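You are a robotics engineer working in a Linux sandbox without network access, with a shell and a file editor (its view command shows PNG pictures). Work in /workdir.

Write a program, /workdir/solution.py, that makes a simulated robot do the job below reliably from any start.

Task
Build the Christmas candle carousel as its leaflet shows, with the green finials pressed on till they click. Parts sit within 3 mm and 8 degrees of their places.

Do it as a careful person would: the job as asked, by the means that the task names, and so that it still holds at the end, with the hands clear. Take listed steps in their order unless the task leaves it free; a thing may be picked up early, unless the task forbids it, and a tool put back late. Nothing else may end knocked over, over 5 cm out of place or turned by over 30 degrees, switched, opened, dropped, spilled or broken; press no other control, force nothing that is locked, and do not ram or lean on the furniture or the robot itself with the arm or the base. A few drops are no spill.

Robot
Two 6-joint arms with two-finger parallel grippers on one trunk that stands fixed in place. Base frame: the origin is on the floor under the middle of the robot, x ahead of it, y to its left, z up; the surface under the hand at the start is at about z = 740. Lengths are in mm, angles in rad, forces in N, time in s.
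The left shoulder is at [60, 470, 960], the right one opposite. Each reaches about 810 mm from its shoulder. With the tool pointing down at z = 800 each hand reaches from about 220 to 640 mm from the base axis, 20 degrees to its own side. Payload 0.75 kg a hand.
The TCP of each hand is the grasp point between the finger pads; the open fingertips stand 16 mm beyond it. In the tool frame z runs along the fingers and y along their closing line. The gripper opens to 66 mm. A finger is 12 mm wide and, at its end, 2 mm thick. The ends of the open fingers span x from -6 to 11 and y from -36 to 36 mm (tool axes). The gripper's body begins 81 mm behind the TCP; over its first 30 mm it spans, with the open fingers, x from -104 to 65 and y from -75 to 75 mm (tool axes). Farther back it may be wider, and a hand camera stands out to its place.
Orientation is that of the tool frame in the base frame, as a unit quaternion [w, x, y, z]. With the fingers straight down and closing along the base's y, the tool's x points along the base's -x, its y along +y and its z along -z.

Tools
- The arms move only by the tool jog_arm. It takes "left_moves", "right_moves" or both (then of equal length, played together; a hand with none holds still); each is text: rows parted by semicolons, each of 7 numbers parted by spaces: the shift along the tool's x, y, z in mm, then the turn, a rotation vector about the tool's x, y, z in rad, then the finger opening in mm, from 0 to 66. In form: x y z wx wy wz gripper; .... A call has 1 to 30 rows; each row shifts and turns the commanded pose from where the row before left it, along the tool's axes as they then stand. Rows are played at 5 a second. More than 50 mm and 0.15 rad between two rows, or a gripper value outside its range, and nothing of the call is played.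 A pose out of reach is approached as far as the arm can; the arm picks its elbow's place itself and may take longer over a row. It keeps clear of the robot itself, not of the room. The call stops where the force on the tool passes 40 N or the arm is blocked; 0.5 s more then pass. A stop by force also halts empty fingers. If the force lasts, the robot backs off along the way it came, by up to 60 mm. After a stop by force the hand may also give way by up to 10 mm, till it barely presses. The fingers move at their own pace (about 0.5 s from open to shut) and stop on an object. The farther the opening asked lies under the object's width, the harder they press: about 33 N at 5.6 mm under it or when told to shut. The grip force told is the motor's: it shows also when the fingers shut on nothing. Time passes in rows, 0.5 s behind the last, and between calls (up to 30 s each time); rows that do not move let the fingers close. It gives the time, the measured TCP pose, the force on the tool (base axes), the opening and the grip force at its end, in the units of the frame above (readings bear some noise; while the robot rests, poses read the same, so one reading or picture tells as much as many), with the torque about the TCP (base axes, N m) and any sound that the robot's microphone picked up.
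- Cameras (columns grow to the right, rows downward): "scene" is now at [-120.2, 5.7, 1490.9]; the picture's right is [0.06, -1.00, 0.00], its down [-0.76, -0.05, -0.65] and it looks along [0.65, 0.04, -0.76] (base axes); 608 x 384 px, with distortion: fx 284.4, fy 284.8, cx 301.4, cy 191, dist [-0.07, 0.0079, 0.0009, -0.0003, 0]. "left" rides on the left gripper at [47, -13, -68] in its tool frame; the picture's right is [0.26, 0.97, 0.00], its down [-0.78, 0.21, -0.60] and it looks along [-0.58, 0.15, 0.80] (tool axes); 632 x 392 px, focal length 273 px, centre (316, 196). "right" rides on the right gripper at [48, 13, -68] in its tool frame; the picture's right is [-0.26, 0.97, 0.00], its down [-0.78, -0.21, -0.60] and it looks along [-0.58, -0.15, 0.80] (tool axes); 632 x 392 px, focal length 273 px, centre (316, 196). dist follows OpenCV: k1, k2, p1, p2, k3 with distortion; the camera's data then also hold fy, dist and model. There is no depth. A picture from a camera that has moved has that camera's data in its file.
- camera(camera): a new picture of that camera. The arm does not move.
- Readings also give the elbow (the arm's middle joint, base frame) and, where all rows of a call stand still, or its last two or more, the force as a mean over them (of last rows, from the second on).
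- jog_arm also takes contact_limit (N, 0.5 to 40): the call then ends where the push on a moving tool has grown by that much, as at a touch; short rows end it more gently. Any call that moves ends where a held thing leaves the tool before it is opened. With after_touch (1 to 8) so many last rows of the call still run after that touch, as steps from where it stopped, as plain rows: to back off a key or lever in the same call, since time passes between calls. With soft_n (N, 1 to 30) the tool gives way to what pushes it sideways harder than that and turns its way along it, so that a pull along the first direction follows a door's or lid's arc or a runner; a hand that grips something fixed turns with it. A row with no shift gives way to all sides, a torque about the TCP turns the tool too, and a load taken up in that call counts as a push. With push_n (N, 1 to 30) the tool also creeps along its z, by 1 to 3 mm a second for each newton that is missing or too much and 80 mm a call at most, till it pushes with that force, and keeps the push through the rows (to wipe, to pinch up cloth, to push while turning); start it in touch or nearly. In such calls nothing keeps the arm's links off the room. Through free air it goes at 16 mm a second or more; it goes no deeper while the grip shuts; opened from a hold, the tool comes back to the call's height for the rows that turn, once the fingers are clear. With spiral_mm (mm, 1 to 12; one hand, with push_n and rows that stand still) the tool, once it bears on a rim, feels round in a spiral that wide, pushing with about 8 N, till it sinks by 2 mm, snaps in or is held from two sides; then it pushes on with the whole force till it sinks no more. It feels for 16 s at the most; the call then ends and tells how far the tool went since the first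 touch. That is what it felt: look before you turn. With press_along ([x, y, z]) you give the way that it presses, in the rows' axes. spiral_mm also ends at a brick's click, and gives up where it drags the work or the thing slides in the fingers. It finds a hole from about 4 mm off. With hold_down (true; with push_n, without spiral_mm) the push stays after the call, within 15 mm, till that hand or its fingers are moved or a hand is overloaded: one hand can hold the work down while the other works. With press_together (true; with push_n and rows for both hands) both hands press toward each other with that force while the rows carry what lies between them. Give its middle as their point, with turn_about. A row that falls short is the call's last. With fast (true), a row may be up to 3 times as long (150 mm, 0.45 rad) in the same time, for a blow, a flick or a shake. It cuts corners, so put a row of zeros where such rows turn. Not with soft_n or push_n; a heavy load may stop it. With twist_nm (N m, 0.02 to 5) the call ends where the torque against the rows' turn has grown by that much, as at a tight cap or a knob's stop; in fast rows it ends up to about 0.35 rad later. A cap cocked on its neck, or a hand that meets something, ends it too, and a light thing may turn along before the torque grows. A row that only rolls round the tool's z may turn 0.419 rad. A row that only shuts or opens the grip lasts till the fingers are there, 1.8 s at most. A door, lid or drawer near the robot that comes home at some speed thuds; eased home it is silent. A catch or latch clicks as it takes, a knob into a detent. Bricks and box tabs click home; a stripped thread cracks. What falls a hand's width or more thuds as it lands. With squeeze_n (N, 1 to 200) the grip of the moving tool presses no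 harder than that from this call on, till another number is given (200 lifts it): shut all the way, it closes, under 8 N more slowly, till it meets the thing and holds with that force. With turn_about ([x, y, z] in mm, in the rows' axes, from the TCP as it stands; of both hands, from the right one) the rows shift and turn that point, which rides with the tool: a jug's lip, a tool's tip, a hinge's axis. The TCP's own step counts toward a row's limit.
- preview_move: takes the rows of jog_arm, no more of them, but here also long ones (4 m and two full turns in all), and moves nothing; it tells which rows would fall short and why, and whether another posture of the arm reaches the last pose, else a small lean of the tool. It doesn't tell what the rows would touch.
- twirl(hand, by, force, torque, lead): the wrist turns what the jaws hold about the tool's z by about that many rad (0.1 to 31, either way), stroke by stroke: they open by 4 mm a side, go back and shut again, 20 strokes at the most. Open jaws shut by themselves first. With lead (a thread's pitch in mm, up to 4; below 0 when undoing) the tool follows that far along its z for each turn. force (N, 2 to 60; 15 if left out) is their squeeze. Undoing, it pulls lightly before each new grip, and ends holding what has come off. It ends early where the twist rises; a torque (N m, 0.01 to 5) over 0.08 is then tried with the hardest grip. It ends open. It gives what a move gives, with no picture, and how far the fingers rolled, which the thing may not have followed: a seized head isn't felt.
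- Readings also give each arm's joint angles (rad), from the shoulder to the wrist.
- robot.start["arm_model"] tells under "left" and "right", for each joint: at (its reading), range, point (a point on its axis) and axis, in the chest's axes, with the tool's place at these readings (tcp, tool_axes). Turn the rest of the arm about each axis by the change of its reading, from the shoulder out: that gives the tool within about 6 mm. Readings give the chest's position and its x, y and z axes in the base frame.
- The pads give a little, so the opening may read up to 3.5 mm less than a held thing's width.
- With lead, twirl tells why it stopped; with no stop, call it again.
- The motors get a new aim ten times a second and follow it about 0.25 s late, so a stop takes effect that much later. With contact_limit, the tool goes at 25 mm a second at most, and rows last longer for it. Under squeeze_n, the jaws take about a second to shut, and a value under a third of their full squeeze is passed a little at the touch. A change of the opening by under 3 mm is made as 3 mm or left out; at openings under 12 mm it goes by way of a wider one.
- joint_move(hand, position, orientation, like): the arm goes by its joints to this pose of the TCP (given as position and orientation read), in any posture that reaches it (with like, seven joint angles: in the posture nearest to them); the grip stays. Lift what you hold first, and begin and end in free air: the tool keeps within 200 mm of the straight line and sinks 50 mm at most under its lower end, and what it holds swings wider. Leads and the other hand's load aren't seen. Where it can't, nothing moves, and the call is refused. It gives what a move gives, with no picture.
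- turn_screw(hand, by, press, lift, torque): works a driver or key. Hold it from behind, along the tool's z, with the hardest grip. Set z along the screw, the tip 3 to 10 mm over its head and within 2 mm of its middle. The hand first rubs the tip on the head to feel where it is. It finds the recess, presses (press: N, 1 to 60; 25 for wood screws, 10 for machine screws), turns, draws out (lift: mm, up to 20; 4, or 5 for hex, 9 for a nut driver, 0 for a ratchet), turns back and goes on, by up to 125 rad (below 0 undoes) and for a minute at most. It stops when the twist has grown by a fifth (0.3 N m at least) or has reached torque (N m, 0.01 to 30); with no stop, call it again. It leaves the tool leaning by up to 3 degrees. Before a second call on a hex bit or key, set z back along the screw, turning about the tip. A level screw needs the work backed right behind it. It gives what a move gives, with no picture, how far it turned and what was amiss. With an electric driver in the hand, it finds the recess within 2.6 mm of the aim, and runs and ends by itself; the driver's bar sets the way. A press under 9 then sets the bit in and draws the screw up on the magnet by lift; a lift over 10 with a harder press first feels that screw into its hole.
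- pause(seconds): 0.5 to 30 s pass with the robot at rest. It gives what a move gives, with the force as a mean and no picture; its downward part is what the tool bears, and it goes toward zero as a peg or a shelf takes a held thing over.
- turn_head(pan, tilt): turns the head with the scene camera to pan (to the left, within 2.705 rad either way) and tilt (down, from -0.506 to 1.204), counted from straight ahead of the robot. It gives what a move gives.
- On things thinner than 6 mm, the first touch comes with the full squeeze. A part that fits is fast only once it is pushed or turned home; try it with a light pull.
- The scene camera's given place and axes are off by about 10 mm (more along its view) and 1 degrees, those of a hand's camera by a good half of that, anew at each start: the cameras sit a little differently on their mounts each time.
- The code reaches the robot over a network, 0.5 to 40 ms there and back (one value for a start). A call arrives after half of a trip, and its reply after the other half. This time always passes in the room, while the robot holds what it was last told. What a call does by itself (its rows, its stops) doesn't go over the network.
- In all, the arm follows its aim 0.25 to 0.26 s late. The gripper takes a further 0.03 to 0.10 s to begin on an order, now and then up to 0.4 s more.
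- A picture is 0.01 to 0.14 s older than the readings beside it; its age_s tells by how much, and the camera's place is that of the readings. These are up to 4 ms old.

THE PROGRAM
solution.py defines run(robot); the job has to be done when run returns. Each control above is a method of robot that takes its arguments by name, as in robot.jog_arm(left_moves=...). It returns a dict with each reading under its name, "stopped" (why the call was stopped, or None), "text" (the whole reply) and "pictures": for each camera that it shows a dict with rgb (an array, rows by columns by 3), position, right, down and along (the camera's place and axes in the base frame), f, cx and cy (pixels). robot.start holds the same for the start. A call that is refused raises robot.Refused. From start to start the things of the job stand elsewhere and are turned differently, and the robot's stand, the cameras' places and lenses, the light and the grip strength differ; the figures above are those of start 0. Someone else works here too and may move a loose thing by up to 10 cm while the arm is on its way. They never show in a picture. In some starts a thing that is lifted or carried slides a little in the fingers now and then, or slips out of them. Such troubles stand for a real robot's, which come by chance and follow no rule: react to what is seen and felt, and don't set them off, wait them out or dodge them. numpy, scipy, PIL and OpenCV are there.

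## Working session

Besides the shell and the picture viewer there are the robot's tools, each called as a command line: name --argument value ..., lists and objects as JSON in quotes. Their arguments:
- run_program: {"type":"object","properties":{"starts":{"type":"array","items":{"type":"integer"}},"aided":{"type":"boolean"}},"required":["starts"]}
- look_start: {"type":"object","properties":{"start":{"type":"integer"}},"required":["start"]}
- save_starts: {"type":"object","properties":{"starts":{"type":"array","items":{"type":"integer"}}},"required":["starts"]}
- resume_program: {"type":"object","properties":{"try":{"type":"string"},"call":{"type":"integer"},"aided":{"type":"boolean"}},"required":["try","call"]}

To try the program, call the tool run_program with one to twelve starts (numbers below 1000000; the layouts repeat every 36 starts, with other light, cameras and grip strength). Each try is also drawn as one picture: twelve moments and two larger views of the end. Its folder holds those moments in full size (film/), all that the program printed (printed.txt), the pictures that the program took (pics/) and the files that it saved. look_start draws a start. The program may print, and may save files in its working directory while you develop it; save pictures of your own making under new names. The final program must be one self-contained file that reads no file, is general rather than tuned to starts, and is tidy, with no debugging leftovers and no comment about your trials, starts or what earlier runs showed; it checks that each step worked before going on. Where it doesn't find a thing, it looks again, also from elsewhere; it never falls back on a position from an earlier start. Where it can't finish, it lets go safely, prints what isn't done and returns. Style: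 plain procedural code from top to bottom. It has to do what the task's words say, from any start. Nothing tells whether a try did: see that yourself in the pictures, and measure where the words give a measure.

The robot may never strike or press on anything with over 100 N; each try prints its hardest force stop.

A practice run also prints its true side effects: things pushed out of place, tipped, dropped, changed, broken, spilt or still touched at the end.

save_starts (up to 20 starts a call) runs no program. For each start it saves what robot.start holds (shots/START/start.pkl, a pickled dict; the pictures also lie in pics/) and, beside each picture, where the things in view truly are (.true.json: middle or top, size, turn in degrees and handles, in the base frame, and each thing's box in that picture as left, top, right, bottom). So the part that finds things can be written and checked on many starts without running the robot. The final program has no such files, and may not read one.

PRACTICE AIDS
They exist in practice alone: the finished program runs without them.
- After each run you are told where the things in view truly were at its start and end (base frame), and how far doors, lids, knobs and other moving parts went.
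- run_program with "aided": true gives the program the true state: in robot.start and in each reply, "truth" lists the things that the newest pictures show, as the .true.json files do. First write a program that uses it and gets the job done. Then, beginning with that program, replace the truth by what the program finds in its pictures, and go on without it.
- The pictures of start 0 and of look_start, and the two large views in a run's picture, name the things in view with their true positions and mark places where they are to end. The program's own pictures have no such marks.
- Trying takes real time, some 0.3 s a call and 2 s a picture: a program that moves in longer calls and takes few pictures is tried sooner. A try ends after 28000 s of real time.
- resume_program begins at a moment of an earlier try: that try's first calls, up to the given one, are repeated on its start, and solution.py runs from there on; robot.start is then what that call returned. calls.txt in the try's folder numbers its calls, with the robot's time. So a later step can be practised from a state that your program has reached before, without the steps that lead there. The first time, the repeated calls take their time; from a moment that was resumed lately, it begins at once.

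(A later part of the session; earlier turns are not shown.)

run_program --starts '[328,364,242,253,343,243,248,206,217,218,219,221]'

```text
start 328: the program ran to its end; ended at 1534 s after 1174 calls; force stops 0; side effects: none; picture: runs/033_start328/film.png
truly, at the start (base frame, mm): turned pillar middle [586.0, 286.0, 811.0], turned -90.0 degrees; carousel candle middle [532.0, 286.0, 782.0], turned -90.0 degrees; turned pillar middle [586.0, 232.0, 811.0], turned -90.0 degrees; carousel candle middle [532.0, 232.0, 782.0], turned -90.0 degrees; turned pillar middle [586.0, 178.0, 811.0], turned -90.0 degrees; carousel candle middle [532.0, 178.0, 782.0], turned -90.0 degrees; turned pillar middle [586.0, 124.0, 811.0], turned -90.0 degrees; carousel candle middle [532.0, 124.0, 782.0], turned -90.0 degrees; carol singer middle [505.0, 348.0, 749.0], turned 1.0 degrees; carol singer middle [488.0, 266.0, 783.0], turned 12.0 degrees; carol singer middle [458.0, 117.0, 783.0], turned 76.0 degrees; carousel platform middle [572.0, -256.0, 831.0], turned -88.0 degrees; red top cross middle [378.0, -316.0, 769.0], turned 29.0 degrees; wooden rotor middle [581.0, -455.0, 776.0], turned -175.0 degrees; green finial middle [461.0, 371.0, 748.0], turned -180.0 degrees; green finial middle [436.0, 251.0, 766.0], turned -101.0 degrees
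truly, at the end (base frame, mm): turned pillar middle [476.0, 29.0, 827.0], turned -119.0 degrees; carousel candle middle [420.0, -3.0, 796.0], turned -171.0 degrees; turned pillar middle [431.0, -66.0, 826.0], turned -156.0 degrees; carousel candle middle [538.0, 39.0, 796.0], turned -110.0 degrees; turned pillar middle [570.0, -16.0, 826.0], turned 177.0 degrees; carousel candle middle [463.0, -122.0, 796.0], turned -50.0 degrees; turned pillar middle [525.0, -111.0, 827.0], turned -126.0 degrees; carousel candle middle [581.0, -79.0, 796.0], turned -104.0 degrees; carol singer middle [481.0, -17.0, 805.0], turned -166.0 degrees; carol singer middle [489.0, -70.0, 805.0], turned 59.0 degrees; carol singer middle [531.0, -37.0, 805.0], turned 155.0 degrees; carousel platform middle [500.0, -41.0, 846.0], turned -22.0 degrees; red top cross middle [500.0, -41.0, 884.0], turned -25.0 degrees; wooden rotor middle [500.0, -42.0, 933.0], turned -97.0 degrees; green finial middle [431.0, -66.0, 894.0], turned 137.0 degrees; green finial middle [525.0, -111.0, 894.0], turned 133.0 degrees
[c1174 v322] END calls 1174 robot s 1533.70 real 2594.40 cpu 304.87

start 364: the program ran to its end; ended at 1502 s after 1160 calls; force stops 1, the hardest at 42 N; side effects: none; picture: runs/033_start364/film.png
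truly, at the start (base frame, mm): turned pillar middle [586.0, 286.0, 811.0], turned -90.0 degrees; carousel candle middle [532.0, 286.0, 782.0], turned -90.0 degrees; turned pillar middle [586.0, 232.0, 811.0], turned -90.0 degrees; carousel candle middle [532.0, 232.0, 782.0], turned -90.0 degrees; turned pillar middle [586.0, 178.0, 811.0], turned -90.0 degrees; carousel candle middle [532.0, 178.0, 782.0], turned -90.0 degrees; turned pillar middle [586.0, 124.0, 811.0], turned -90.0 degrees; carousel candle middle [532.0, 124.0, 782.0], turned -90.0 degrees; carol singer middle [505.0, 349.0, 749.0], turned 1.0 degrees; carol singer middle [488.0, 266.0, 783.0], turned 13.0 degrees; carol singer middle [458.0, 117.0, 783.0], turned 76.0 degrees; carousel platform middle [572.0, -256.0, 831.0], turned -88.0 degrees; red top cross middle [378.0, -316.0, 769.0], turned 29.0 degrees; wooden rotor middle [581.0, -455.0, 776.0], turned -175.0 degrees; green finial middle [461.0, 372.0, 748.0], turned -180.0 degrees; green finial middle [436.0, 251.0, 766.0], turned -101.0 degrees
truly, at the end (base frame, mm): turned pillar middle [474.0, 28.0, 826.0], turned -115.0 degrees; carousel candle middle [418.0, -4.0, 796.0], turned -86.0 degrees; turned pillar middle [430.0, -66.0, 826.0], turned -157.0 degrees; carousel candle middle [536.0, 39.0, 796.0], turned -99.0 degrees; turned pillar middle [568.0, -16.0, 826.0], turned 172.0 degrees; carousel candle middle [462.0, -122.0, 796.0], turned -47.0 degrees; turned pillar middle [524.0, -110.0, 826.0], turned -126.0 degrees; carousel candle middle [580.0, -79.0, 796.0], turned -72.0 degrees; carol singer middle [482.0, -16.0, 805.0], turned -167.0 degrees; carol singer middle [486.0, -70.0, 805.0], turned 61.0 degrees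; carol singer middle [530.0, -39.0, 805.0], turned 151.0 degrees; carousel platform middle [499.0, -41.0, 846.0], turned -26.0 degrees; red top cross middle [499.0, -41.0, 884.0], turned -25.0 degrees; wooden rotor middle [499.0, -41.0, 933.0], turned -101.0 degrees; green finial middle [430.0, -66.0, 894.0], turned 157.0 degrees; green finial middle [568.0, -16.0, 894.0], turned 86.0 degrees
[c1160 v314] END calls 1160 robot s 1502.00 real 2545.06 cpu 292.28

start 242: the program ran to its end; ended at 2552 s after 1991 calls; force stops 1, the hardest at 40 N; side effects: none; picture: runs/033_start242/film.png
truly, at the start (base frame, mm): turned pillar middle [486.0, 336.0, 811.0], turned -90.0 degrees; carousel candle middle [432.0, 336.0, 782.0], turned -90.0 degrees; turned pillar middle [486.0, 282.0, 811.0], turned -90.0 degrees; carousel candle middle [432.0, 282.0, 782.0], turned -90.0 degrees; turned pillar middle [486.0, 228.0, 811.0], turned -90.0 degrees; carousel candle middle [432.0, 228.0, 782.0], turned -90.0 degrees; turned pillar middle [486.0, 174.0, 811.0], turned -90.0 degrees; carousel candle middle [432.0, 174.0, 782.0], turned -90.0 degrees; carol singer middle [360.0, 116.0, 749.0], turned 165.0 degrees; carol singer middle [391.0, 328.0, 783.0], turned 55.0 degrees; carol singer middle [363.0, 178.0, 783.0], turned 145.0 degrees; carousel platform middle [494.0, -210.0, 831.0], turned -91.0 degrees; red top cross middle [324.0, -227.0, 769.0], turned -91.0 degrees; wooden rotor middle [458.0, -347.0, 776.0], turned -91.0 degrees; green finial middle [265.0, 353.0, 748.0], turned 126.0 degrees; green finial middle [460.0, 132.0, 748.0], turned -127.0 degrees
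truly, at the end (base frame, mm): turned pillar middle [336.0, 8.0, 826.0], turned -138.0 degrees; carousel candle middle [430.0, 340.0, 782.0], turned -89.0 degrees; turned pillar middle [429.0, 56.0, 826.0], turned -154.0 degrees; carousel candle middle [430.0, 286.0, 782.0], turned -89.0 degrees; turned pillar middle [384.0, -85.0, 827.0], turned -113.0 degrees; carousel candle middle [431.0, 232.0, 782.0], turned -89.0 degrees; turned pillar middle [477.0, -37.0, 826.0], turned 128.0 degrees; carousel candle middle [431.0, 178.0, 782.0], turned -89.0 degrees; carol singer middle [392.0, 14.0, 805.0], turned -130.0 degrees; carol singer middle [391.0, -41.0, 805.0], turned 13.0 degrees; carol singer middle [438.0, -15.0, 805.0], turned -34.0 degrees; carousel platform middle [407.0, -14.0, 846.0], turned -32.0 degrees; red top cross middle [406.0, -14.0, 884.0], turned -152.0 degrees; wooden rotor middle [458.0, -347.0, 776.0], turned -91.0 degrees; green finial middle [384.0, -85.0, 894.0], turned 167.0 degrees; green finial middle [328.0, 243.0, 766.0], turned -43.0 degrees
Stopped because not to be found: finial.
Not done: finial, 2 of 4 in place.
Not done: candle, 0 of 4 in place.
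Not done: rotor, 0 of 1 in place.
[c1991 v496] END calls 1991 robot s 2552.10 real 3635.45 cpu 461.38

start 253: the program ran to its end; ended at 1532 s after 1147 calls; force stops 2, the hardest at 42 N; side effects: none; picture: runs/033_start253/film.png
truly, at the start (base frame, mm): turned pillar middle [536.0, 436.0, 811.0], turned -90.0 degrees; carousel candle middle [482.0, 436.0, 782.0], turned -90.0 degrees; turned pillar middle [536.0, 382.0, 811.0], turned -90.0 degrees; carousel candle middle [482.0, 382.0, 782.0], turned -90.0 degrees; turned pillar middle [536.0, 328.0, 811.0], turned -90.0 degrees; carousel candle middle [482.0, 328.0, 782.0], turned -90.0 degrees; turned pillar middle [536.0, 274.0, 811.0], turned -90.0 degrees; carousel candle middle [482.0, 274.0, 782.0], turned -90.0 degrees; carol singer middle [575.0, 211.0, 749.0], turned -155.0 degrees; carol singer middle [320.0, 417.0, 749.0], turned 112.0 degrees; carol singer middle [568.0, 351.0, 765.0], turned -18.0 degrees; carousel platform middle [537.0, -99.0, 831.0], turned -84.0 degrees; red top cross middle [346.0, -179.0, 769.0], turned 10.0 degrees; wooden rotor middle [533.0, -294.0, 776.0], turned 172.0 degrees; green finial middle [327.0, 451.0, 748.0], turned 167.0 degrees; green finial middle [391.0, 339.0, 766.0], turned 85.0 degrees
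truly, at the end (base frame, mm): turned pillar middle [389.0, 110.0, 826.0], turned -136.0 degrees; carousel candle middle [420.0, 166.0, 796.0], turned -170.0 degrees; turned pillar middle [483.0, 155.0, 826.0], turned -139.0 degrees; carousel candle middle [379.0, 47.0, 796.0], turned -73.0 degrees; turned pillar middle [434.0, 16.0, 826.0], turned -108.0 degrees; carousel candle middle [538.0, 125.0, 796.0], turned 78.0 degrees; turned pillar middle [528.0, 62.0, 826.0], turned -160.0 degrees; carousel candle middle [497.0, 5.0, 796.0], turned -14.0 degrees; carol singer middle [432.0, 103.0, 805.0], turned -143.0 degrees; carol singer middle [485.0, 101.0, 805.0], turned -118.0 degrees; carol singer middle [456.0, 56.0, 805.0], turned -175.0 degrees; carousel platform middle [458.0, 86.0, 846.0], turned -2.0 degrees; red top cross middle [459.0, 86.0, 884.0], turned 116.0 degrees; wooden rotor middle [458.0, 86.0, 933.0], turned -78.0 degrees; green finial middle [389.0, 110.0, 894.0], turned 177.0 degrees; green finial middle [434.0, 16.0, 894.0], turned -169.0 degrees
[c1147 v301] END calls 1147 robot s 1531.70 real 2510.88 cpu 298.45

start 343: the program ran to its end; ended at 1410 s after 1082 calls; force stops 0; side effects: none; picture: runs/033_start343/film.png
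truly, at the start (base frame, mm): turned pillar middle [567.0, 271.0, 811.0], turned -94.0 degrees; carousel candle middle [513.0, 274.0, 782.0], turned -94.0 degrees; turned pillar middle [564.0, 217.0, 811.0], turned -94.0 degrees; carousel candle middle [510.0, 220.0, 782.0], turned -94.0 degrees; turned pillar middle [560.0, 163.0, 811.0], turned -94.0 degrees; carousel candle middle [507.0, 166.0, 782.0], turned -94.0 degrees; turned pillar middle [557.0, 109.0, 811.0], turned -94.0 degrees; carousel candle middle [503.0, 113.0, 782.0], turned -94.0 degrees; carol singer middle [426.0, 177.0, 783.0], turned 82.0 degrees; carol singer middle [594.0, 106.0, 765.0], turned 151.0 degrees; carol singer middle [404.0, 215.0, 783.0], turned 155.0 degrees; carousel platform middle [555.0, -239.0, 831.0], turned -86.0 degrees; red top cross middle [374.0, -333.0, 769.0], turned -21.0 degrees; wooden rotor middle [557.0, -441.0, 776.0], turned 8.0 degrees; green finial middle [303.0, 353.0, 748.0], turned 154.0 degrees; green finial middle [434.0, 101.0, 766.0], turned 81.0 degrees
truly, at the end (base frame, mm): turned pillar middle [380.0, -21.0, 826.0], turned -130.0 degrees; carousel candle middle [411.0, 35.0, 796.0], turned -145.0 degrees; turned pillar middle [474.0, 25.0, 826.0], turned -153.0 degrees; carousel candle middle [370.0, -83.0, 796.0], turned -162.0 degrees; turned pillar middle [427.0, -115.0, 826.0], turned -156.0 degrees; carousel candle middle [490.0, -124.0, 796.0], turned -47.0 degrees; turned pillar middle [520.0, -68.0, 826.0], turned -81.0 degrees; carousel candle middle [530.0, -5.0, 796.0], turned 176.0 degrees; carol singer middle [481.0, -47.0, 805.0], turned -88.0 degrees; carol singer middle [437.0, -17.0, 805.0], turned 132.0 degrees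; carol singer middle [433.0, -70.0, 805.0], turned 61.0 degrees; carousel platform middle [451.0, -44.0, 846.0], turned -34.0 degrees; red top cross middle [451.0, -45.0, 884.0], turned -64.0 degrees; wooden rotor middle [450.0, -44.0, 933.0], turned 71.0 degrees; green finial middle [427.0, -115.0, 894.0], turned 179.0 degrees; green finial middle [520.0, -68.0, 894.0], turned 141.0 degrees
[c1082 v296] END calls 1082 robot s 1410.40 real 2435.99 cpu 316.54

start 243: the program ran to its end; ended at 1373 s after 1059 calls; force stops 0; side effects: none; picture: runs/033_start243/film.png
truly, at the start (base frame, mm): turned pillar middle [486.0, 336.0, 811.0], turned -90.0 degrees; carousel candle middle [432.0, 336.0, 782.0], turned -90.0 degrees; turned pillar middle [486.0, 282.0, 811.0], turned -90.0 degrees; carousel candle middle [432.0, 282.0, 782.0], turned -90.0 degrees; turned pillar middle [486.0, 228.0, 811.0], turned -90.0 degrees; carousel candle middle [432.0, 228.0, 782.0], turned -90.0 degrees; turned pillar middle [486.0, 174.0, 811.0], turned -90.0 degrees; carousel candle middle [432.0, 174.0, 782.0], turned -90.0 degrees; carol singer middle [467.0, 401.0, 749.0], turned -175.0 degrees; carol singer middle [322.0, 213.0, 783.0], turned 65.0 degrees; carol singer middle [402.0, 404.0, 749.0], turned 176.0 degrees; carousel platform middle [489.0, -208.0, 831.0], turned -90.0 degrees; red top cross middle [295.0, -240.0, 769.0], turned 95.0 degrees; wooden rotor middle [455.0, -346.0, 776.0], turned -90.0 degrees; green finial middle [273.0, 373.0, 748.0], turned 53.0 degrees; green finial middle [324.0, 282.0, 770.0], turned -90.0 degrees
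truly, at the end (base frame, mm): carousel candle middle [354.0, 87.0, 796.0], turned -166.0 degrees; turned pillar middle [326.0, 31.0, 826.0], turned -155.0 degrees; carousel candle middle [318.0, -32.0, 796.0], turned -88.0 degrees; turned pillar middle [417.0, 80.0, 826.0], turned -149.0 degrees; carousel candle middle [475.0, 51.0, 796.0], turned 135.0 degrees; turned pillar middle [375.0, -61.0, 826.0], turned -116.0 degrees; carousel candle middle [439.0, -69.0, 796.0], turned 58.0 degrees; carol singer middle [382.0, 36.0, 805.0], turned 96.0 degrees; carol singer middle [427.0, 9.0, 805.0], turned -138.0 degrees; carol singer middle [380.0, -17.0, 805.0], turned 147.0 degrees; carousel platform middle [396.0, 9.0, 846.0], turned -32.0 degrees; red top cross middle [396.0, 9.0, 884.0], turned 29.0 degrees; wooden rotor middle [397.0, 9.0, 933.0], turned -17.0 degrees; green finial middle [326.0, 31.0, 894.0], turned 104.0 degrees; green finial middle [467.0, -12.0, 894.0], turned -175.0 degrees; green finial middle [375.0, -61.0, 894.0], turned -179.0 degrees
[c1059 v295] END calls 1059 robot s 1373.10 real 2468.94 cpu 301.82

start 248: the program ran to its end; ended at 1583 s after 1168 calls; force stops 0; side effects: none; picture: runs/033_start248/film.png
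truly, at the start (base frame, mm): turned pillar middle [542.0, 325.0, 811.0], turned -90.0 degrees; carousel candle middle [488.0, 325.0, 782.0], turned -90.0 degrees; turned pillar middle [542.0, 271.0, 811.0], turned -90.0 degrees; carousel candle middle [488.0, 271.0, 782.0], turned -90.0 degrees; turned pillar middle [542.0, 217.0, 811.0], turned -90.0 degrees; carousel candle middle [488.0, 217.0, 782.0], turned -90.0 degrees; turned pillar middle [542.0, 163.0, 811.0], turned -90.0 degrees; carousel candle middle [488.0, 163.0, 782.0], turned -90.0 degrees; carol singer middle [446.0, 283.0, 783.0], turned 146.0 degrees; carol singer middle [438.0, 392.0, 749.0], turned -7.0 degrees; carol singer middle [406.0, 291.0, 783.0], turned -103.0 degrees; carousel platform middle [541.0, -193.0, 831.0], turned -87.0 degrees; red top cross middle [373.0, -221.0, 769.0], turned -87.0 degrees; wooden rotor middle [433.0, -401.0, 776.0], turned 44.0 degrees; green finial middle [298.0, 333.0, 748.0], turned 92.0 degrees; green finial middle [357.0, 249.0, 766.0], turned -167.0 degrees
truly, at the end (base frame, mm): turned pillar middle [417.0, 34.0, 827.0], turned -127.0 degrees; carousel candle middle [446.0, 92.0, 796.0], turned -160.0 degrees; turned pillar middle [510.0, 83.0, 826.0], turned -145.0 degrees; carousel candle middle [409.0, -29.0, 796.0], turned -100.0 degrees; turned pillar middle [465.0, -57.0, 826.0], turned -113.0 degrees; carousel candle middle [567.0, 54.0, 796.0], turned 132.0 degrees; turned pillar middle [558.0, -10.0, 827.0], turned 158.0 degrees; carousel candle middle [529.0, -66.0, 796.0], turned -6.0 degrees; carol singer middle [514.0, 29.0, 805.0], turned 18.0 degrees; carol singer middle [461.0, 28.0, 805.0], turned -122.0 degrees;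 carol singer middle [488.0, -18.0, 805.0], turned -5.0 degrees; carousel platform middle [487.0, 13.0, 846.0], turned -119.0 degrees; red top cross middle [487.0, 12.0, 884.0], turned 28.0 degrees; wooden rotor middle [487.0, 13.0, 933.0], turned 165.0 degrees; green finial middle [417.0, 34.0, 894.0], turned -174.0 degrees; green finial middle [465.0, -57.0, 894.0], turned -168.0 degrees
[c1168 v320] END calls 1168 robot s 1582.60 real 2646.29 cpu 333.98

start 206: the program ran to its end; ended at 1401 s after 1104 calls; force stops 0; side effects: none; picture: runs/033_start206/film.png
truly, at the start (base frame, mm): turned pillar middle [486.0, 336.0, 811.0], turned -90.0 degrees; carousel candle middle [432.0, 336.0, 782.0], turned -90.0 degrees; turned pillar middle [486.0, 282.0, 811.0], turned -90.0 degrees; carousel candle middle [432.0, 282.0, 782.0], turned -90.0 degrees; turned pillar middle [486.0, 228.0, 811.0], turned -90.0 degrees; carousel candle middle [432.0, 228.0, 782.0], turned -90.0 degrees; turned pillar middle [486.0, 174.0, 811.0], turned -90.0 degrees; carousel candle middle [432.0, 174.0, 782.0], turned -90.0 degrees; carol singer middle [360.0, 116.0, 749.0], turned 165.0 degrees; carol singer middle [391.0, 328.0, 783.0], turned 55.0 degrees; carol singer middle [363.0, 178.0, 783.0], turned 145.0 degrees; carousel platform middle [494.0, -210.0, 831.0], turned -91.0 degrees; red top cross middle [324.0, -227.0, 769.0], turned -91.0 degrees; wooden rotor middle [458.0, -347.0, 776.0], turned -91.0 degrees; green finial middle [265.0, 353.0, 748.0], turned 126.0 degrees; green finial middle [460.0, 132.0, 748.0], turned -127.0 degrees
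truly, at the end (base frame, mm): turned pillar middle [338.0, 9.0, 826.0], turned -131.0 degrees; carousel candle middle [368.0, 65.0, 796.0], turned -166.0 degrees; turned pillar middle [431.0, 55.0, 826.0], turned -157.0 degrees; carousel candle middle [329.0, -54.0, 796.0], turned -93.0 degrees; turned pillar middle [385.0, -84.0, 826.0], turned -121.0 degrees; carousel candle middle [488.0, 26.0, 796.0], turned -45.0 degrees; turned pillar middle [478.0, -37.0, 826.0], turned 104.0 degrees; carousel candle middle [448.0, -93.0, 796.0], turned 54.0 degrees; carol singer middle [395.0, 14.0, 805.0], turned -141.0 degrees; carol singer middle [391.0, -40.0, 805.0], turned 6.0 degrees; carol singer middle [439.0, -16.0, 805.0], turned -36.0 degrees; carousel platform middle [408.0, -14.0, 846.0], turned -34.0 degrees; red top cross middle [408.0, -14.0, 884.0], turned -154.0 degrees; wooden rotor middle [408.0, -14.0, 933.0], turned -109.0 degrees; green finial middle [338.0, 9.0, 894.0], turned 91.0 degrees; green finial middle [478.0, -37.0, 894.0], turned 107.0 degrees
[c1104 v304] END calls 1104 robot s 1400.70 real 2423.28 cpu 258.22

start 217: the program ran to its end; ended at 1439 s after 1076 calls; force stops 0; side effects: none; picture: runs/033_start217/film.png
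truly, at the start (base frame, mm): turned pillar middle [536.0, 436.0, 811.0], turned -90.0 degrees; carousel candle middle [482.0, 436.0, 782.0], turned -90.0 degrees; turned pillar middle [536.0, 382.0, 811.0], turned -90.0 degrees; carousel candle middle [482.0, 382.0, 782.0], turned -90.0 degrees; turned pillar middle [536.0, 328.0, 811.0], turned -90.0 degrees; carousel candle middle [482.0, 328.0, 782.0], turned -90.0 degrees; turned pillar middle [536.0, 274.0, 811.0], turned -90.0 degrees; carousel candle middle [482.0, 274.0, 782.0], turned -90.0 degrees; carol singer middle [575.0, 211.0, 749.0], turned -155.0 degrees; carol singer middle [320.0, 417.0, 749.0], turned 112.0 degrees; carol singer middle [568.0, 351.0, 765.0], turned -18.0 degrees; carousel platform middle [537.0, -99.0, 831.0], turned -84.0 degrees; red top cross middle [346.0, -179.0, 769.0], turned 10.0 degrees; wooden rotor middle [533.0, -294.0, 776.0], turned 172.0 degrees; green finial middle [327.0, 451.0, 748.0], turned 167.0 degrees; green finial middle [391.0, 339.0, 766.0], turned 85.0 degrees
truly, at the end (base frame, mm): turned pillar middle [383.0, 114.0, 826.0], turned -123.0 degrees; carousel candle middle [413.0, 171.0, 796.0], turned -178.0 degrees; turned pillar middle [475.0, 161.0, 826.0], turned -146.0 degrees; carousel candle middle [372.0, 52.0, 796.0], turned -72.0 degrees; turned pillar middle [429.0, 21.0, 826.0], turned -107.0 degrees; carousel candle middle [532.0, 131.0, 796.0], turned 87.0 degrees; turned pillar middle [522.0, 68.0, 826.0], turned -167.0 degrees; carousel candle middle [492.0, 11.0, 796.0], turned -3.0 degrees; carol singer middle [426.0, 108.0, 805.0], turned 169.0 degrees; carol singer middle [480.0, 106.0, 805.0], turned -119.0 degrees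; carol singer middle [451.0, 61.0, 805.0], turned -175.0 degrees; carousel platform middle [452.0, 91.0, 846.0], turned -3.0 degrees; red top cross middle [452.0, 91.0, 884.0], turned 117.0 degrees; wooden rotor middle [452.0, 91.0, 933.0], turned -78.0 degrees; green finial middle [383.0, 114.0, 894.0], turned -175.0 degrees; green finial middle [429.0, 21.0, 894.0], turned -177.0 degrees
[c1076 v277] END calls 1076 robot s 1438.70 real 2428.46 cpu 316.76

start 218: the program ran to its end; ended at 1612 s after 1206 calls; force stops 0; side effects: none; picture: runs/033_start218/film.png
truly, at the start (base frame, mm): turned pillar middle [613.0, 376.0, 811.0], turned -91.0 degrees; carousel candle middle [559.0, 376.0, 782.0], turned -91.0 degrees; turned pillar middle [612.0, 322.0, 811.0], turned -91.0 degrees; carousel candle middle [558.0, 322.0, 782.0], turned -91.0 degrees; turned pillar middle [612.0, 268.0, 811.0], turned -91.0 degrees; carousel candle middle [558.0, 268.0, 782.0], turned -91.0 degrees; turned pillar middle [611.0, 214.0, 811.0], turned -91.0 degrees; carousel candle middle [557.0, 214.0, 782.0], turned -91.0 degrees; carol singer middle [386.0, 306.0, 749.0], turned -78.0 degrees; carol singer middle [587.0, 439.0, 749.0], turned -173.0 degrees; carol singer middle [412.0, 212.0, 765.0], turned 54.0 degrees; carousel platform middle [571.0, -149.0, 831.0], turned -88.0 degrees; red top cross middle [401.0, -175.0, 769.0], turned -88.0 degrees; wooden rotor middle [589.0, -350.0, 776.0], turned -169.0 degrees; green finial middle [410.0, 369.0, 748.0], turned 114.0 degrees; green finial middle [541.0, 428.0, 752.0], turned 154.0 degrees
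truly, at the end (base frame, mm): turned pillar middle [568.0, 37.0, 826.0], turned -75.0 degrees; carousel candle middle [457.0, 138.0, 796.0], turned -108.0 degrees; turned pillar middle [427.0, 82.0, 826.0], turned -123.0 degrees; carousel candle middle [418.0, 19.0, 796.0], turned -86.0 degrees; turned pillar middle [520.0, 130.0, 826.0], turned -144.0 degrees; carousel candle middle [577.0, 100.0, 796.0], turned 148.0 degrees; turned pillar middle [475.0, -10.0, 826.0], turned -113.0 degrees; carousel candle middle [538.0, -19.0, 796.0], turned 3.0 degrees; carol singer middle [526.0, 71.0, 805.0], turned -42.0 degrees; carol singer middle [473.0, 77.0, 805.0], turned 144.0 degrees; carol singer middle [494.0, 28.0, 805.0], turned -151.0 degrees; carousel platform middle [498.0, 59.0, 846.0], turned -126.0 degrees; red top cross middle [498.0, 60.0, 884.0], turned 27.0 degrees; wooden rotor middle [497.0, 59.0, 933.0], turned -68.0 degrees; green finial middle [427.0, 82.0, 894.0], turned 152.0 degrees; green finial middle [475.0, -10.0, 894.0], turned 120.0 degrees
[c1206 v320] END calls 1206 robot s 1612.20 real 2667.95 cpu 336.27

start 219: the program ran to its end; ended at 1292 s after 1013 calls; force stops 0; side effects: none; picture: runs/033_start219/film.png
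truly, at the start (base frame, mm): turned pillar middle [545.0, 324.0, 811.0], turned -92.0 degrees; carousel candle middle [491.0, 326.0, 782.0], turned -92.0 degrees; turned pillar middle [542.0, 270.0, 811.0], turned -92.0 degrees; carousel candle middle [488.0, 272.0, 782.0], turned -92.0 degrees; turned pillar middle [540.0, 216.0, 811.0], turned -92.0 degrees; carousel candle middle [486.0, 218.0, 782.0], turned -92.0 degrees; turned pillar middle [538.0, 162.0, 811.0], turned -92.0 degrees; carousel candle middle [484.0, 164.0, 782.0], turned -92.0 degrees; carol singer middle [457.0, 285.0, 783.0], turned -139.0 degrees; carol singer middle [451.0, 209.0, 783.0], turned -7.0 degrees; carol singer middle [408.0, 150.0, 783.0], turned -16.0 degrees; carousel platform middle [552.0, -215.0, 831.0], turned -89.0 degrees; red top cross middle [361.0, -250.0, 769.0], turned -3.0 degrees; wooden rotor middle [519.0, -354.0, 776.0], turned -89.0 degrees; green finial middle [368.0, 436.0, 748.0], turned 100.0 degrees; green finial middle [381.0, 222.0, 766.0], turned 149.0 degrees
truly, at the end (base frame, mm): turned pillar middle [377.0, 33.0, 826.0], turned -124.0 degrees; carousel candle middle [408.0, 89.0, 796.0], turned -142.0 degrees; turned pillar middle [471.0, 78.0, 827.0], turned -147.0 degrees; carousel candle middle [366.0, -29.0, 796.0], turned -94.0 degrees; turned pillar middle [421.0, -61.0, 827.0], turned -123.0 degrees; carousel candle middle [526.0, 47.0, 796.0], turned 129.0 degrees; turned pillar middle [515.0, -16.0, 827.0], turned 134.0 degrees; carousel candle middle [485.0, -71.0, 796.0], turned 47.0 degrees; carol singer middle [434.0, 37.0, 805.0], turned 108.0 degrees; carol singer middle [428.0, -16.0, 805.0], turned -27.0 degrees;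 carol singer middle [477.0, 5.0, 805.0], turned 48.0 degrees; carousel platform middle [446.0, 9.0, 846.0], turned -37.0 degrees; red top cross middle [447.0, 8.0, 884.0], turned 115.0 degrees; wooden rotor middle [446.0, 8.0, 933.0], turned -22.0 degrees; green finial middle [377.0, 33.0, 894.0], turned 112.0 degrees; green finial middle [471.0, 78.0, 894.0], turned 77.0 degrees
[c1013 v291] END calls 1013 robot s 1291.80 real 2297.45 cpu 256.93

start 221: the program ran to its end; ended at 1403 s after 1046 calls; force stops 0; side effects: none; picture: runs/033_start221/film.png
truly, at the start (base frame, mm): turned pillar middle [486.0, 336.0, 811.0], turned -90.0 degrees; carousel candle middle [432.0, 336.0, 782.0], turned -90.0 degrees; turned pillar middle [486.0, 282.0, 811.0], turned -90.0 degrees; carousel candle middle [432.0, 282.0, 782.0], turned -90.0 degrees; turned pillar middle [486.0, 228.0, 811.0], turned -90.0 degrees; carousel candle middle [432.0, 228.0, 782.0], turned -90.0 degrees; turned pillar middle [486.0, 174.0, 811.0], turned -90.0 degrees; carousel candle middle [432.0, 174.0, 782.0], turned -90.0 degrees; carol singer middle [318.0, 230.0, 783.0], turned 84.0 degrees; carol singer middle [364.0, 267.0, 783.0], turned 60.0 degrees; carol singer middle [379.0, 158.0, 783.0], turned 18.0 degrees; carousel platform middle [497.0, -192.0, 831.0], turned -83.0 degrees; red top cross middle [302.0, -257.0, 769.0], turned -26.0 degrees; wooden rotor middle [523.0, -377.0, 776.0], turned 22.0 degrees; green finial middle [369.0, 388.0, 748.0], turned 88.0 degrees; green finial middle [452.0, 374.0, 748.0], turned 83.0 degrees
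truly, at the end (base frame, mm): turned pillar middle [327.0, 34.0, 827.0], turned -132.0 degrees; carousel candle middle [436.0, -69.0, 796.0], turned -116.0 degrees; turned pillar middle [420.0, 81.0, 826.0], turned -154.0 degrees; carousel candle middle [357.0, 90.0, 796.0], turned -154.0 degrees; turned pillar middle [373.0, -59.0, 826.0], turned -116.0 degrees; carousel candle middle [317.0, -29.0, 796.0], turned -26.0 degrees; turned pillar middle [466.0, -12.0, 827.0], turned 162.0 degrees; carousel candle middle [477.0, 50.0, 796.0], turned -109.0 degrees; carol singer middle [380.0, -15.0, 805.0], turned 23.0 degrees; carol singer middle [382.0, 38.0, 805.0], turned -104.0 degrees; carol singer middle [428.0, 10.0, 805.0], turned -142.0 degrees; carousel platform middle [397.0, 11.0, 846.0], turned -32.0 degrees; red top cross middle [397.0, 11.0, 884.0], turned -64.0 degrees; wooden rotor middle [397.0, 11.0, 933.0], turned 73.0 degrees; green finial middle [420.0, 81.0, 894.0], turned -82.0 degrees; green finial middle [327.0, 34.0, 894.0], turned -162.0 degrees
[c1046 v284] END calls 1046 robot s 1403.10 real 2408.55 cpu 313.42
```

```bash
cd /workdir && ./chk 033; X='settle\|approach\|measure' W=170 ./lg 33_242 'RESULT cross' | head -70
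```

```text
218:[c330 v83] clearing [('pillar', array([609., 375., 830.]))]
218:[c691 v188] TROUBLE the finial is not where it was
219:[c525 v155] TROUBLE the cross is not where it was
221:[c457 v124] rescue finial [467. 139. 748.] [ inf 2.2 2.2 1.79 inf inf 1.79]
221:[c737 v200] clearing [('candle', array([434., 339., 782.]))]
221:[c767 v208] rescue finial [456. 377. 746.] [ inf 2.04 inf 1.87 inf 1.8 inf]
242:[c483 v125] TROUBLE the finial is not in the fingers as it was meant to be
242:[c515 v133] rescue finial [460. 142. 747.] [2.02 inf inf 1.69 1.71 2.26 inf]
242:[c527 v135] TROUBLE the finial is not in the fingers as it was meant to be
242:[c573 v145] TROUBLE the finial is not in the fingers as it was meant to be
242:[c617 v155] TROUBLE the finial is not in the fingers as it was meant to be
242:[c862 v227] TROUBLE the finial is not in the fingers as it was meant to be
242:[c913 v239] TROUBLE the finial is not in the fingers as it was meant to be
242:[c1001 v258] TROUBLE the finial is not where it was
242:[c1087 v278] TROUBLE the finial is not in the fingers as it was meant to be
242:[c1132 v288] TROUBLE the finial is not in the fingers as it was meant to be
242:[c1182 v298] HEARD thud
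242:[c1182 v298] TROUBLE the left arm was stopped on its way
242:[c1237 v311] HEARD thud, thud
242:[c1237 v311] TROUBLE the finial is not in the fingers as it was meant to be
242:[c1350 v339] TROUBLE not to be found: finial
242:[c1457 v365] TROUBLE not to be found: finial
242:[c1566 v391] TROUBLE not to be found: finial
242:[c1673 v417] TROUBLE not to be found: finial
242:[c1785 v444] TROUBLE not to be found: finial
242:[c1887 v470] TROUBLE not to be found: finial
242:[c1990 v496] TROUBLE not to be found: finial
243:[c348 v91] clearing [('pillar', array([483., 339., 830.]))]
248:[c768 v208] clearing []
248:[c768 v208] TROUBLE there is no way to set a finial
248:[c797 v216] clearing []
248:[c797 v216] TROUBLE there is no way to set a finial
248:[c827 v224] clearing []
248:[c827 v224] TROUBLE there is no way to set a finial
248:[c850 v230] clearing []
248:[c850 v230] TROUBLE there is no way to set a finial
253:[c65 v17] FRICTION STOPPED stopped (right hand): the force on the tool passed its limit at 41 N (the readings are from after t
253:[c90 v24] FRICTION STOPPED stopped (right hand): the force on the tool passed its limit at 42 N (the readings are from after t
253:[c618 v153] TROUBLE the cross is not in the fingers as it was meant to be
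328:[c762 v204] clearing [('candle', array([532., 126., 782.]))]
328:[c791 v212] rescue finial [600. 90. 746.] [ inf 5.72 inf inf 5.78 inf 6. ]
343:[c297 v78] clearing [('pillar', array([556., 109., 830.]))]
343:[c685 v184] rescue finial [600. 191. 749.] [ inf 3.5 inf 1.43 inf 1.44 2.81]
343:[c759 v200] rescue finial [553. 310. 747.] [ inf inf inf 2.88 inf 2.86 inf]
364:[c756 v196] clearing [('candle', array([532., 127., 781.]))]
364:[c787 v204] rescue finial [600. 89. 746.] [ inf 6.17 inf 5.74 inf inf 6.82]
364:[c1154 v313] FRICTION STOPPED stopped (left hand): the force on the tool passed its limit at 42 N (the readings are from after
206:4 217:4 218:4 219:4 221:4 242:2 243:4 248:4 253:4 328:4 343:4 364:4 
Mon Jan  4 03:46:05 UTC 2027
[c849 v225] RESULT cross True 0.85 [-0.44 0.09 0.58 -0. 0. 0.]
[c850 v225] SAVE s14
[c850 v225] plan finial total [3.79 4.6 4.36 3.69] direct [3.79 4.6 4.36 3.69] pick [1.31 1.85 1.53 1.26] seat [0.53 0.46]
[c850 v225] hold finial left at [346. 207. 767.] lean 98 grasp 27 alpha 60 bent 1 open 32.60 cost 1.47
[c850 v225] hold finial left at [473. -31. 880.] lean 0 grasp 27 alpha 60 bent 1 open 32.60 cost 1.66
[c862 v227] gripped 0.00 16.60 [-3.71 -0.08 15.4]
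[c862 v227] TROUBLE the finial is not in the fingers as it was meant to be
[c862 v227] SAVE s15
[c862 v227] get clear left [39.8 37.76 40.15 22.6]
[c871 v229] track rack [(0.95), (0.95)] [397.72 264.04 757.51] by [-0.67 0.09 0.88]
[c871 v229] board moved rack [-0.66 0.1 0.88 0. -0. 0.]
[c878 v231] track board [(0.95), (0.95)] [397.09 -284.1 757.45] by [-0.94 -0.05 0.19]
[c878 v231] board moved board [-0.94 -0.06 0.19 -0. -0. 0.]
[c886 v233] track base [(0.89), (0.89)] [403.4 -9.96 756.75] by [0.11 -0.4 -0.13]
[c886 v233] inspect pillar 0.84
[c886 v233] inspect pillar 0.74
[c886 v233] inspect platform 0.85
[c886 v233] inspect singer 0.76
[c886 v233] inspect singer 0.83
[c886 v233] inspect singer 0.84
[c886 v233] inspect pillar 0.87
[c886 v233] inspect pillar 0.68
[c886 v233] inspect cross 0.87
[c894 v235] track finial [(0.0), (0.0)] [347.08 195.86 766.16] by [0. 0. 0.]
[c894 v235] examine finial [347.08 195.86 766.16] 98.25 0 moved [0. 0. 0.]
[c894 v235] spot finial [326. 235. 765.] 96.00 0.80
[c900 v237] track finial [(0.72), (0.72)] [326.56 235.73 765.99] by [0.42 0.67 0.95]
[c900 v237] examine finial [326.56 235.78 766.01] 98.11 0.73 moved [0.12 0.78 0.65]
[c900 v237] plan finial total [3.79 4.59 4.36 3.42] direct [3.79 4.59 4.36 3.42] pick [1.31 1.85 1.53 1.19] seat [0.53 0.46]
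[c900 v237] hold finial left at [327. 246. 767.] lean 98 grasp 42 alpha 52 bent 1 open 32.60 cost 1.19
[c900 v237] hold finial left at [473. -31. 880.] lean 0 grasp 42 alpha 52 bent 1 open 32.60 cost 1.58
[c901 v237] route room left 0.65 [9.8 2.76]
[c901 v237] explored 0.70 4
[c913 v239] gripped 0.00 16.60 [7.7 -1.51 18.67]
[c913 v239] TROUBLE the finial is not in the fingers as it was meant to be
[c913 v239] SAVE s16
[c913 v239] get clear left [47.28 36.84 47.48 31.12]
[c914 v239] route room left 0.96 [7.9 9.8]
[c914 v239] route room left 0.96 [7.9 9.8]
[c922 v241] track rack [(0.93), (0.93)] [397.98 264.03 756.59] by [-0.42 0.09 -0.04]
[c922 v241] board moved rack [-0.41 0.1 -0.04 0. -0. 0.]
[c929 v243] track board [(0.95), (0.95)] [397.02 -284.21 757.55] by [-1.01 -0.16 0.29]
[c929 v243] board moved board [-1.01 -0.16 0.29 -0. 0. 0.]
[c938 v245] track base [(0.88), (0.88)] [403.23 -9.56 757.04] by [-0.19 0.4 0.29]
[c938 v245] inspect pillar 0.81
[c938 v245] inspect pillar 0.69
[c938 v245] inspect platform 0.86
[c938 v245] inspect singer 0.78
[c938 v245] inspect singer 0.82
[c938 v245] inspect singer 0.86
[c938 v245] inspect pillar 0.87
[c938 v245] inspect pillar 0.63
[c938 v245] inspect cross 0.87
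[c946 v247] track finial [(0.23), (0.24)] [326.66 234.97 766.16] by [0. 0. 0.]
[c946 v247] examine finial [329.61 255.68 765.29] 97.67 0.76 moved [2.95 20.71 -0.87]
[c946 v247] plan finial total [3.79 4.59 4.36 3.93] direct [3.79 4.59 4.36 3.93] pick [1.46 1.85 1.53 1.26] seat [0.53 0.46]
[c946 v247] hold finial left at [319. 265. 767.] lean 97 grasp 41 alpha 45 bent 1 open 32.60 cost 1.70
[c946 v247] hold finial left at [473. -31. 880.] lean 0 grasp 41 alpha 45 bent 1 open 32.60 cost 1.37
[c959 v249] gripped 14.60 16.60 [8.21 0.61 18.04]
[c974 v255] down [0.47 -0.18 1.06] [-7.1 8.1 4.4]
[c978 v257] RESULT finial True 0.86 [-0.39 0.26 1.73 0. -0.04 -0.]
[c979 v257] hold knob right at [473. -31. 880.] lean 0 grasp 0 alpha 74 bent 1 open 16.00 cost 0.36
[c979 v257] hold knob right at [473. -31. 880.] lean 0 grasp 0 alpha 74 bent 1 open 16.00 cost 0.36
[c985 v257] press 0 [0.51 0.08 2.62] [6.6 2.5 5.2] [4.43 -2.81 -1.09]
[c986 v257] press 3 [0.33 0.3 2.23] [6.7 3.1 8.1] [5.98 -5.7 -0.32]
[c987 v257] press 6 [-0.2 0.99 1.79] [-4.5 -2.2 11.9] [8.69 -15.18 -2.78]
[c988 v257] press 9 [-0.29 0.72 1.66] [-16.5 -7.3 14.6] [7.86 -11.74 6.6]
[c989 v257] press 12 [-0.29 0.72 1.46] [-6.7 -1.7 17.7] [7.88 -11.64 6.94]
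[c990 v257] press 15 [-0.37 0.33 1.16] [2.7 1.6 19.1] [7. -11.52 3.91]
[c991 v257] press 18 [-0.37 0.33 1.16] [-3.8 -1.1 24.1] [7. -11.52 3.91]
```

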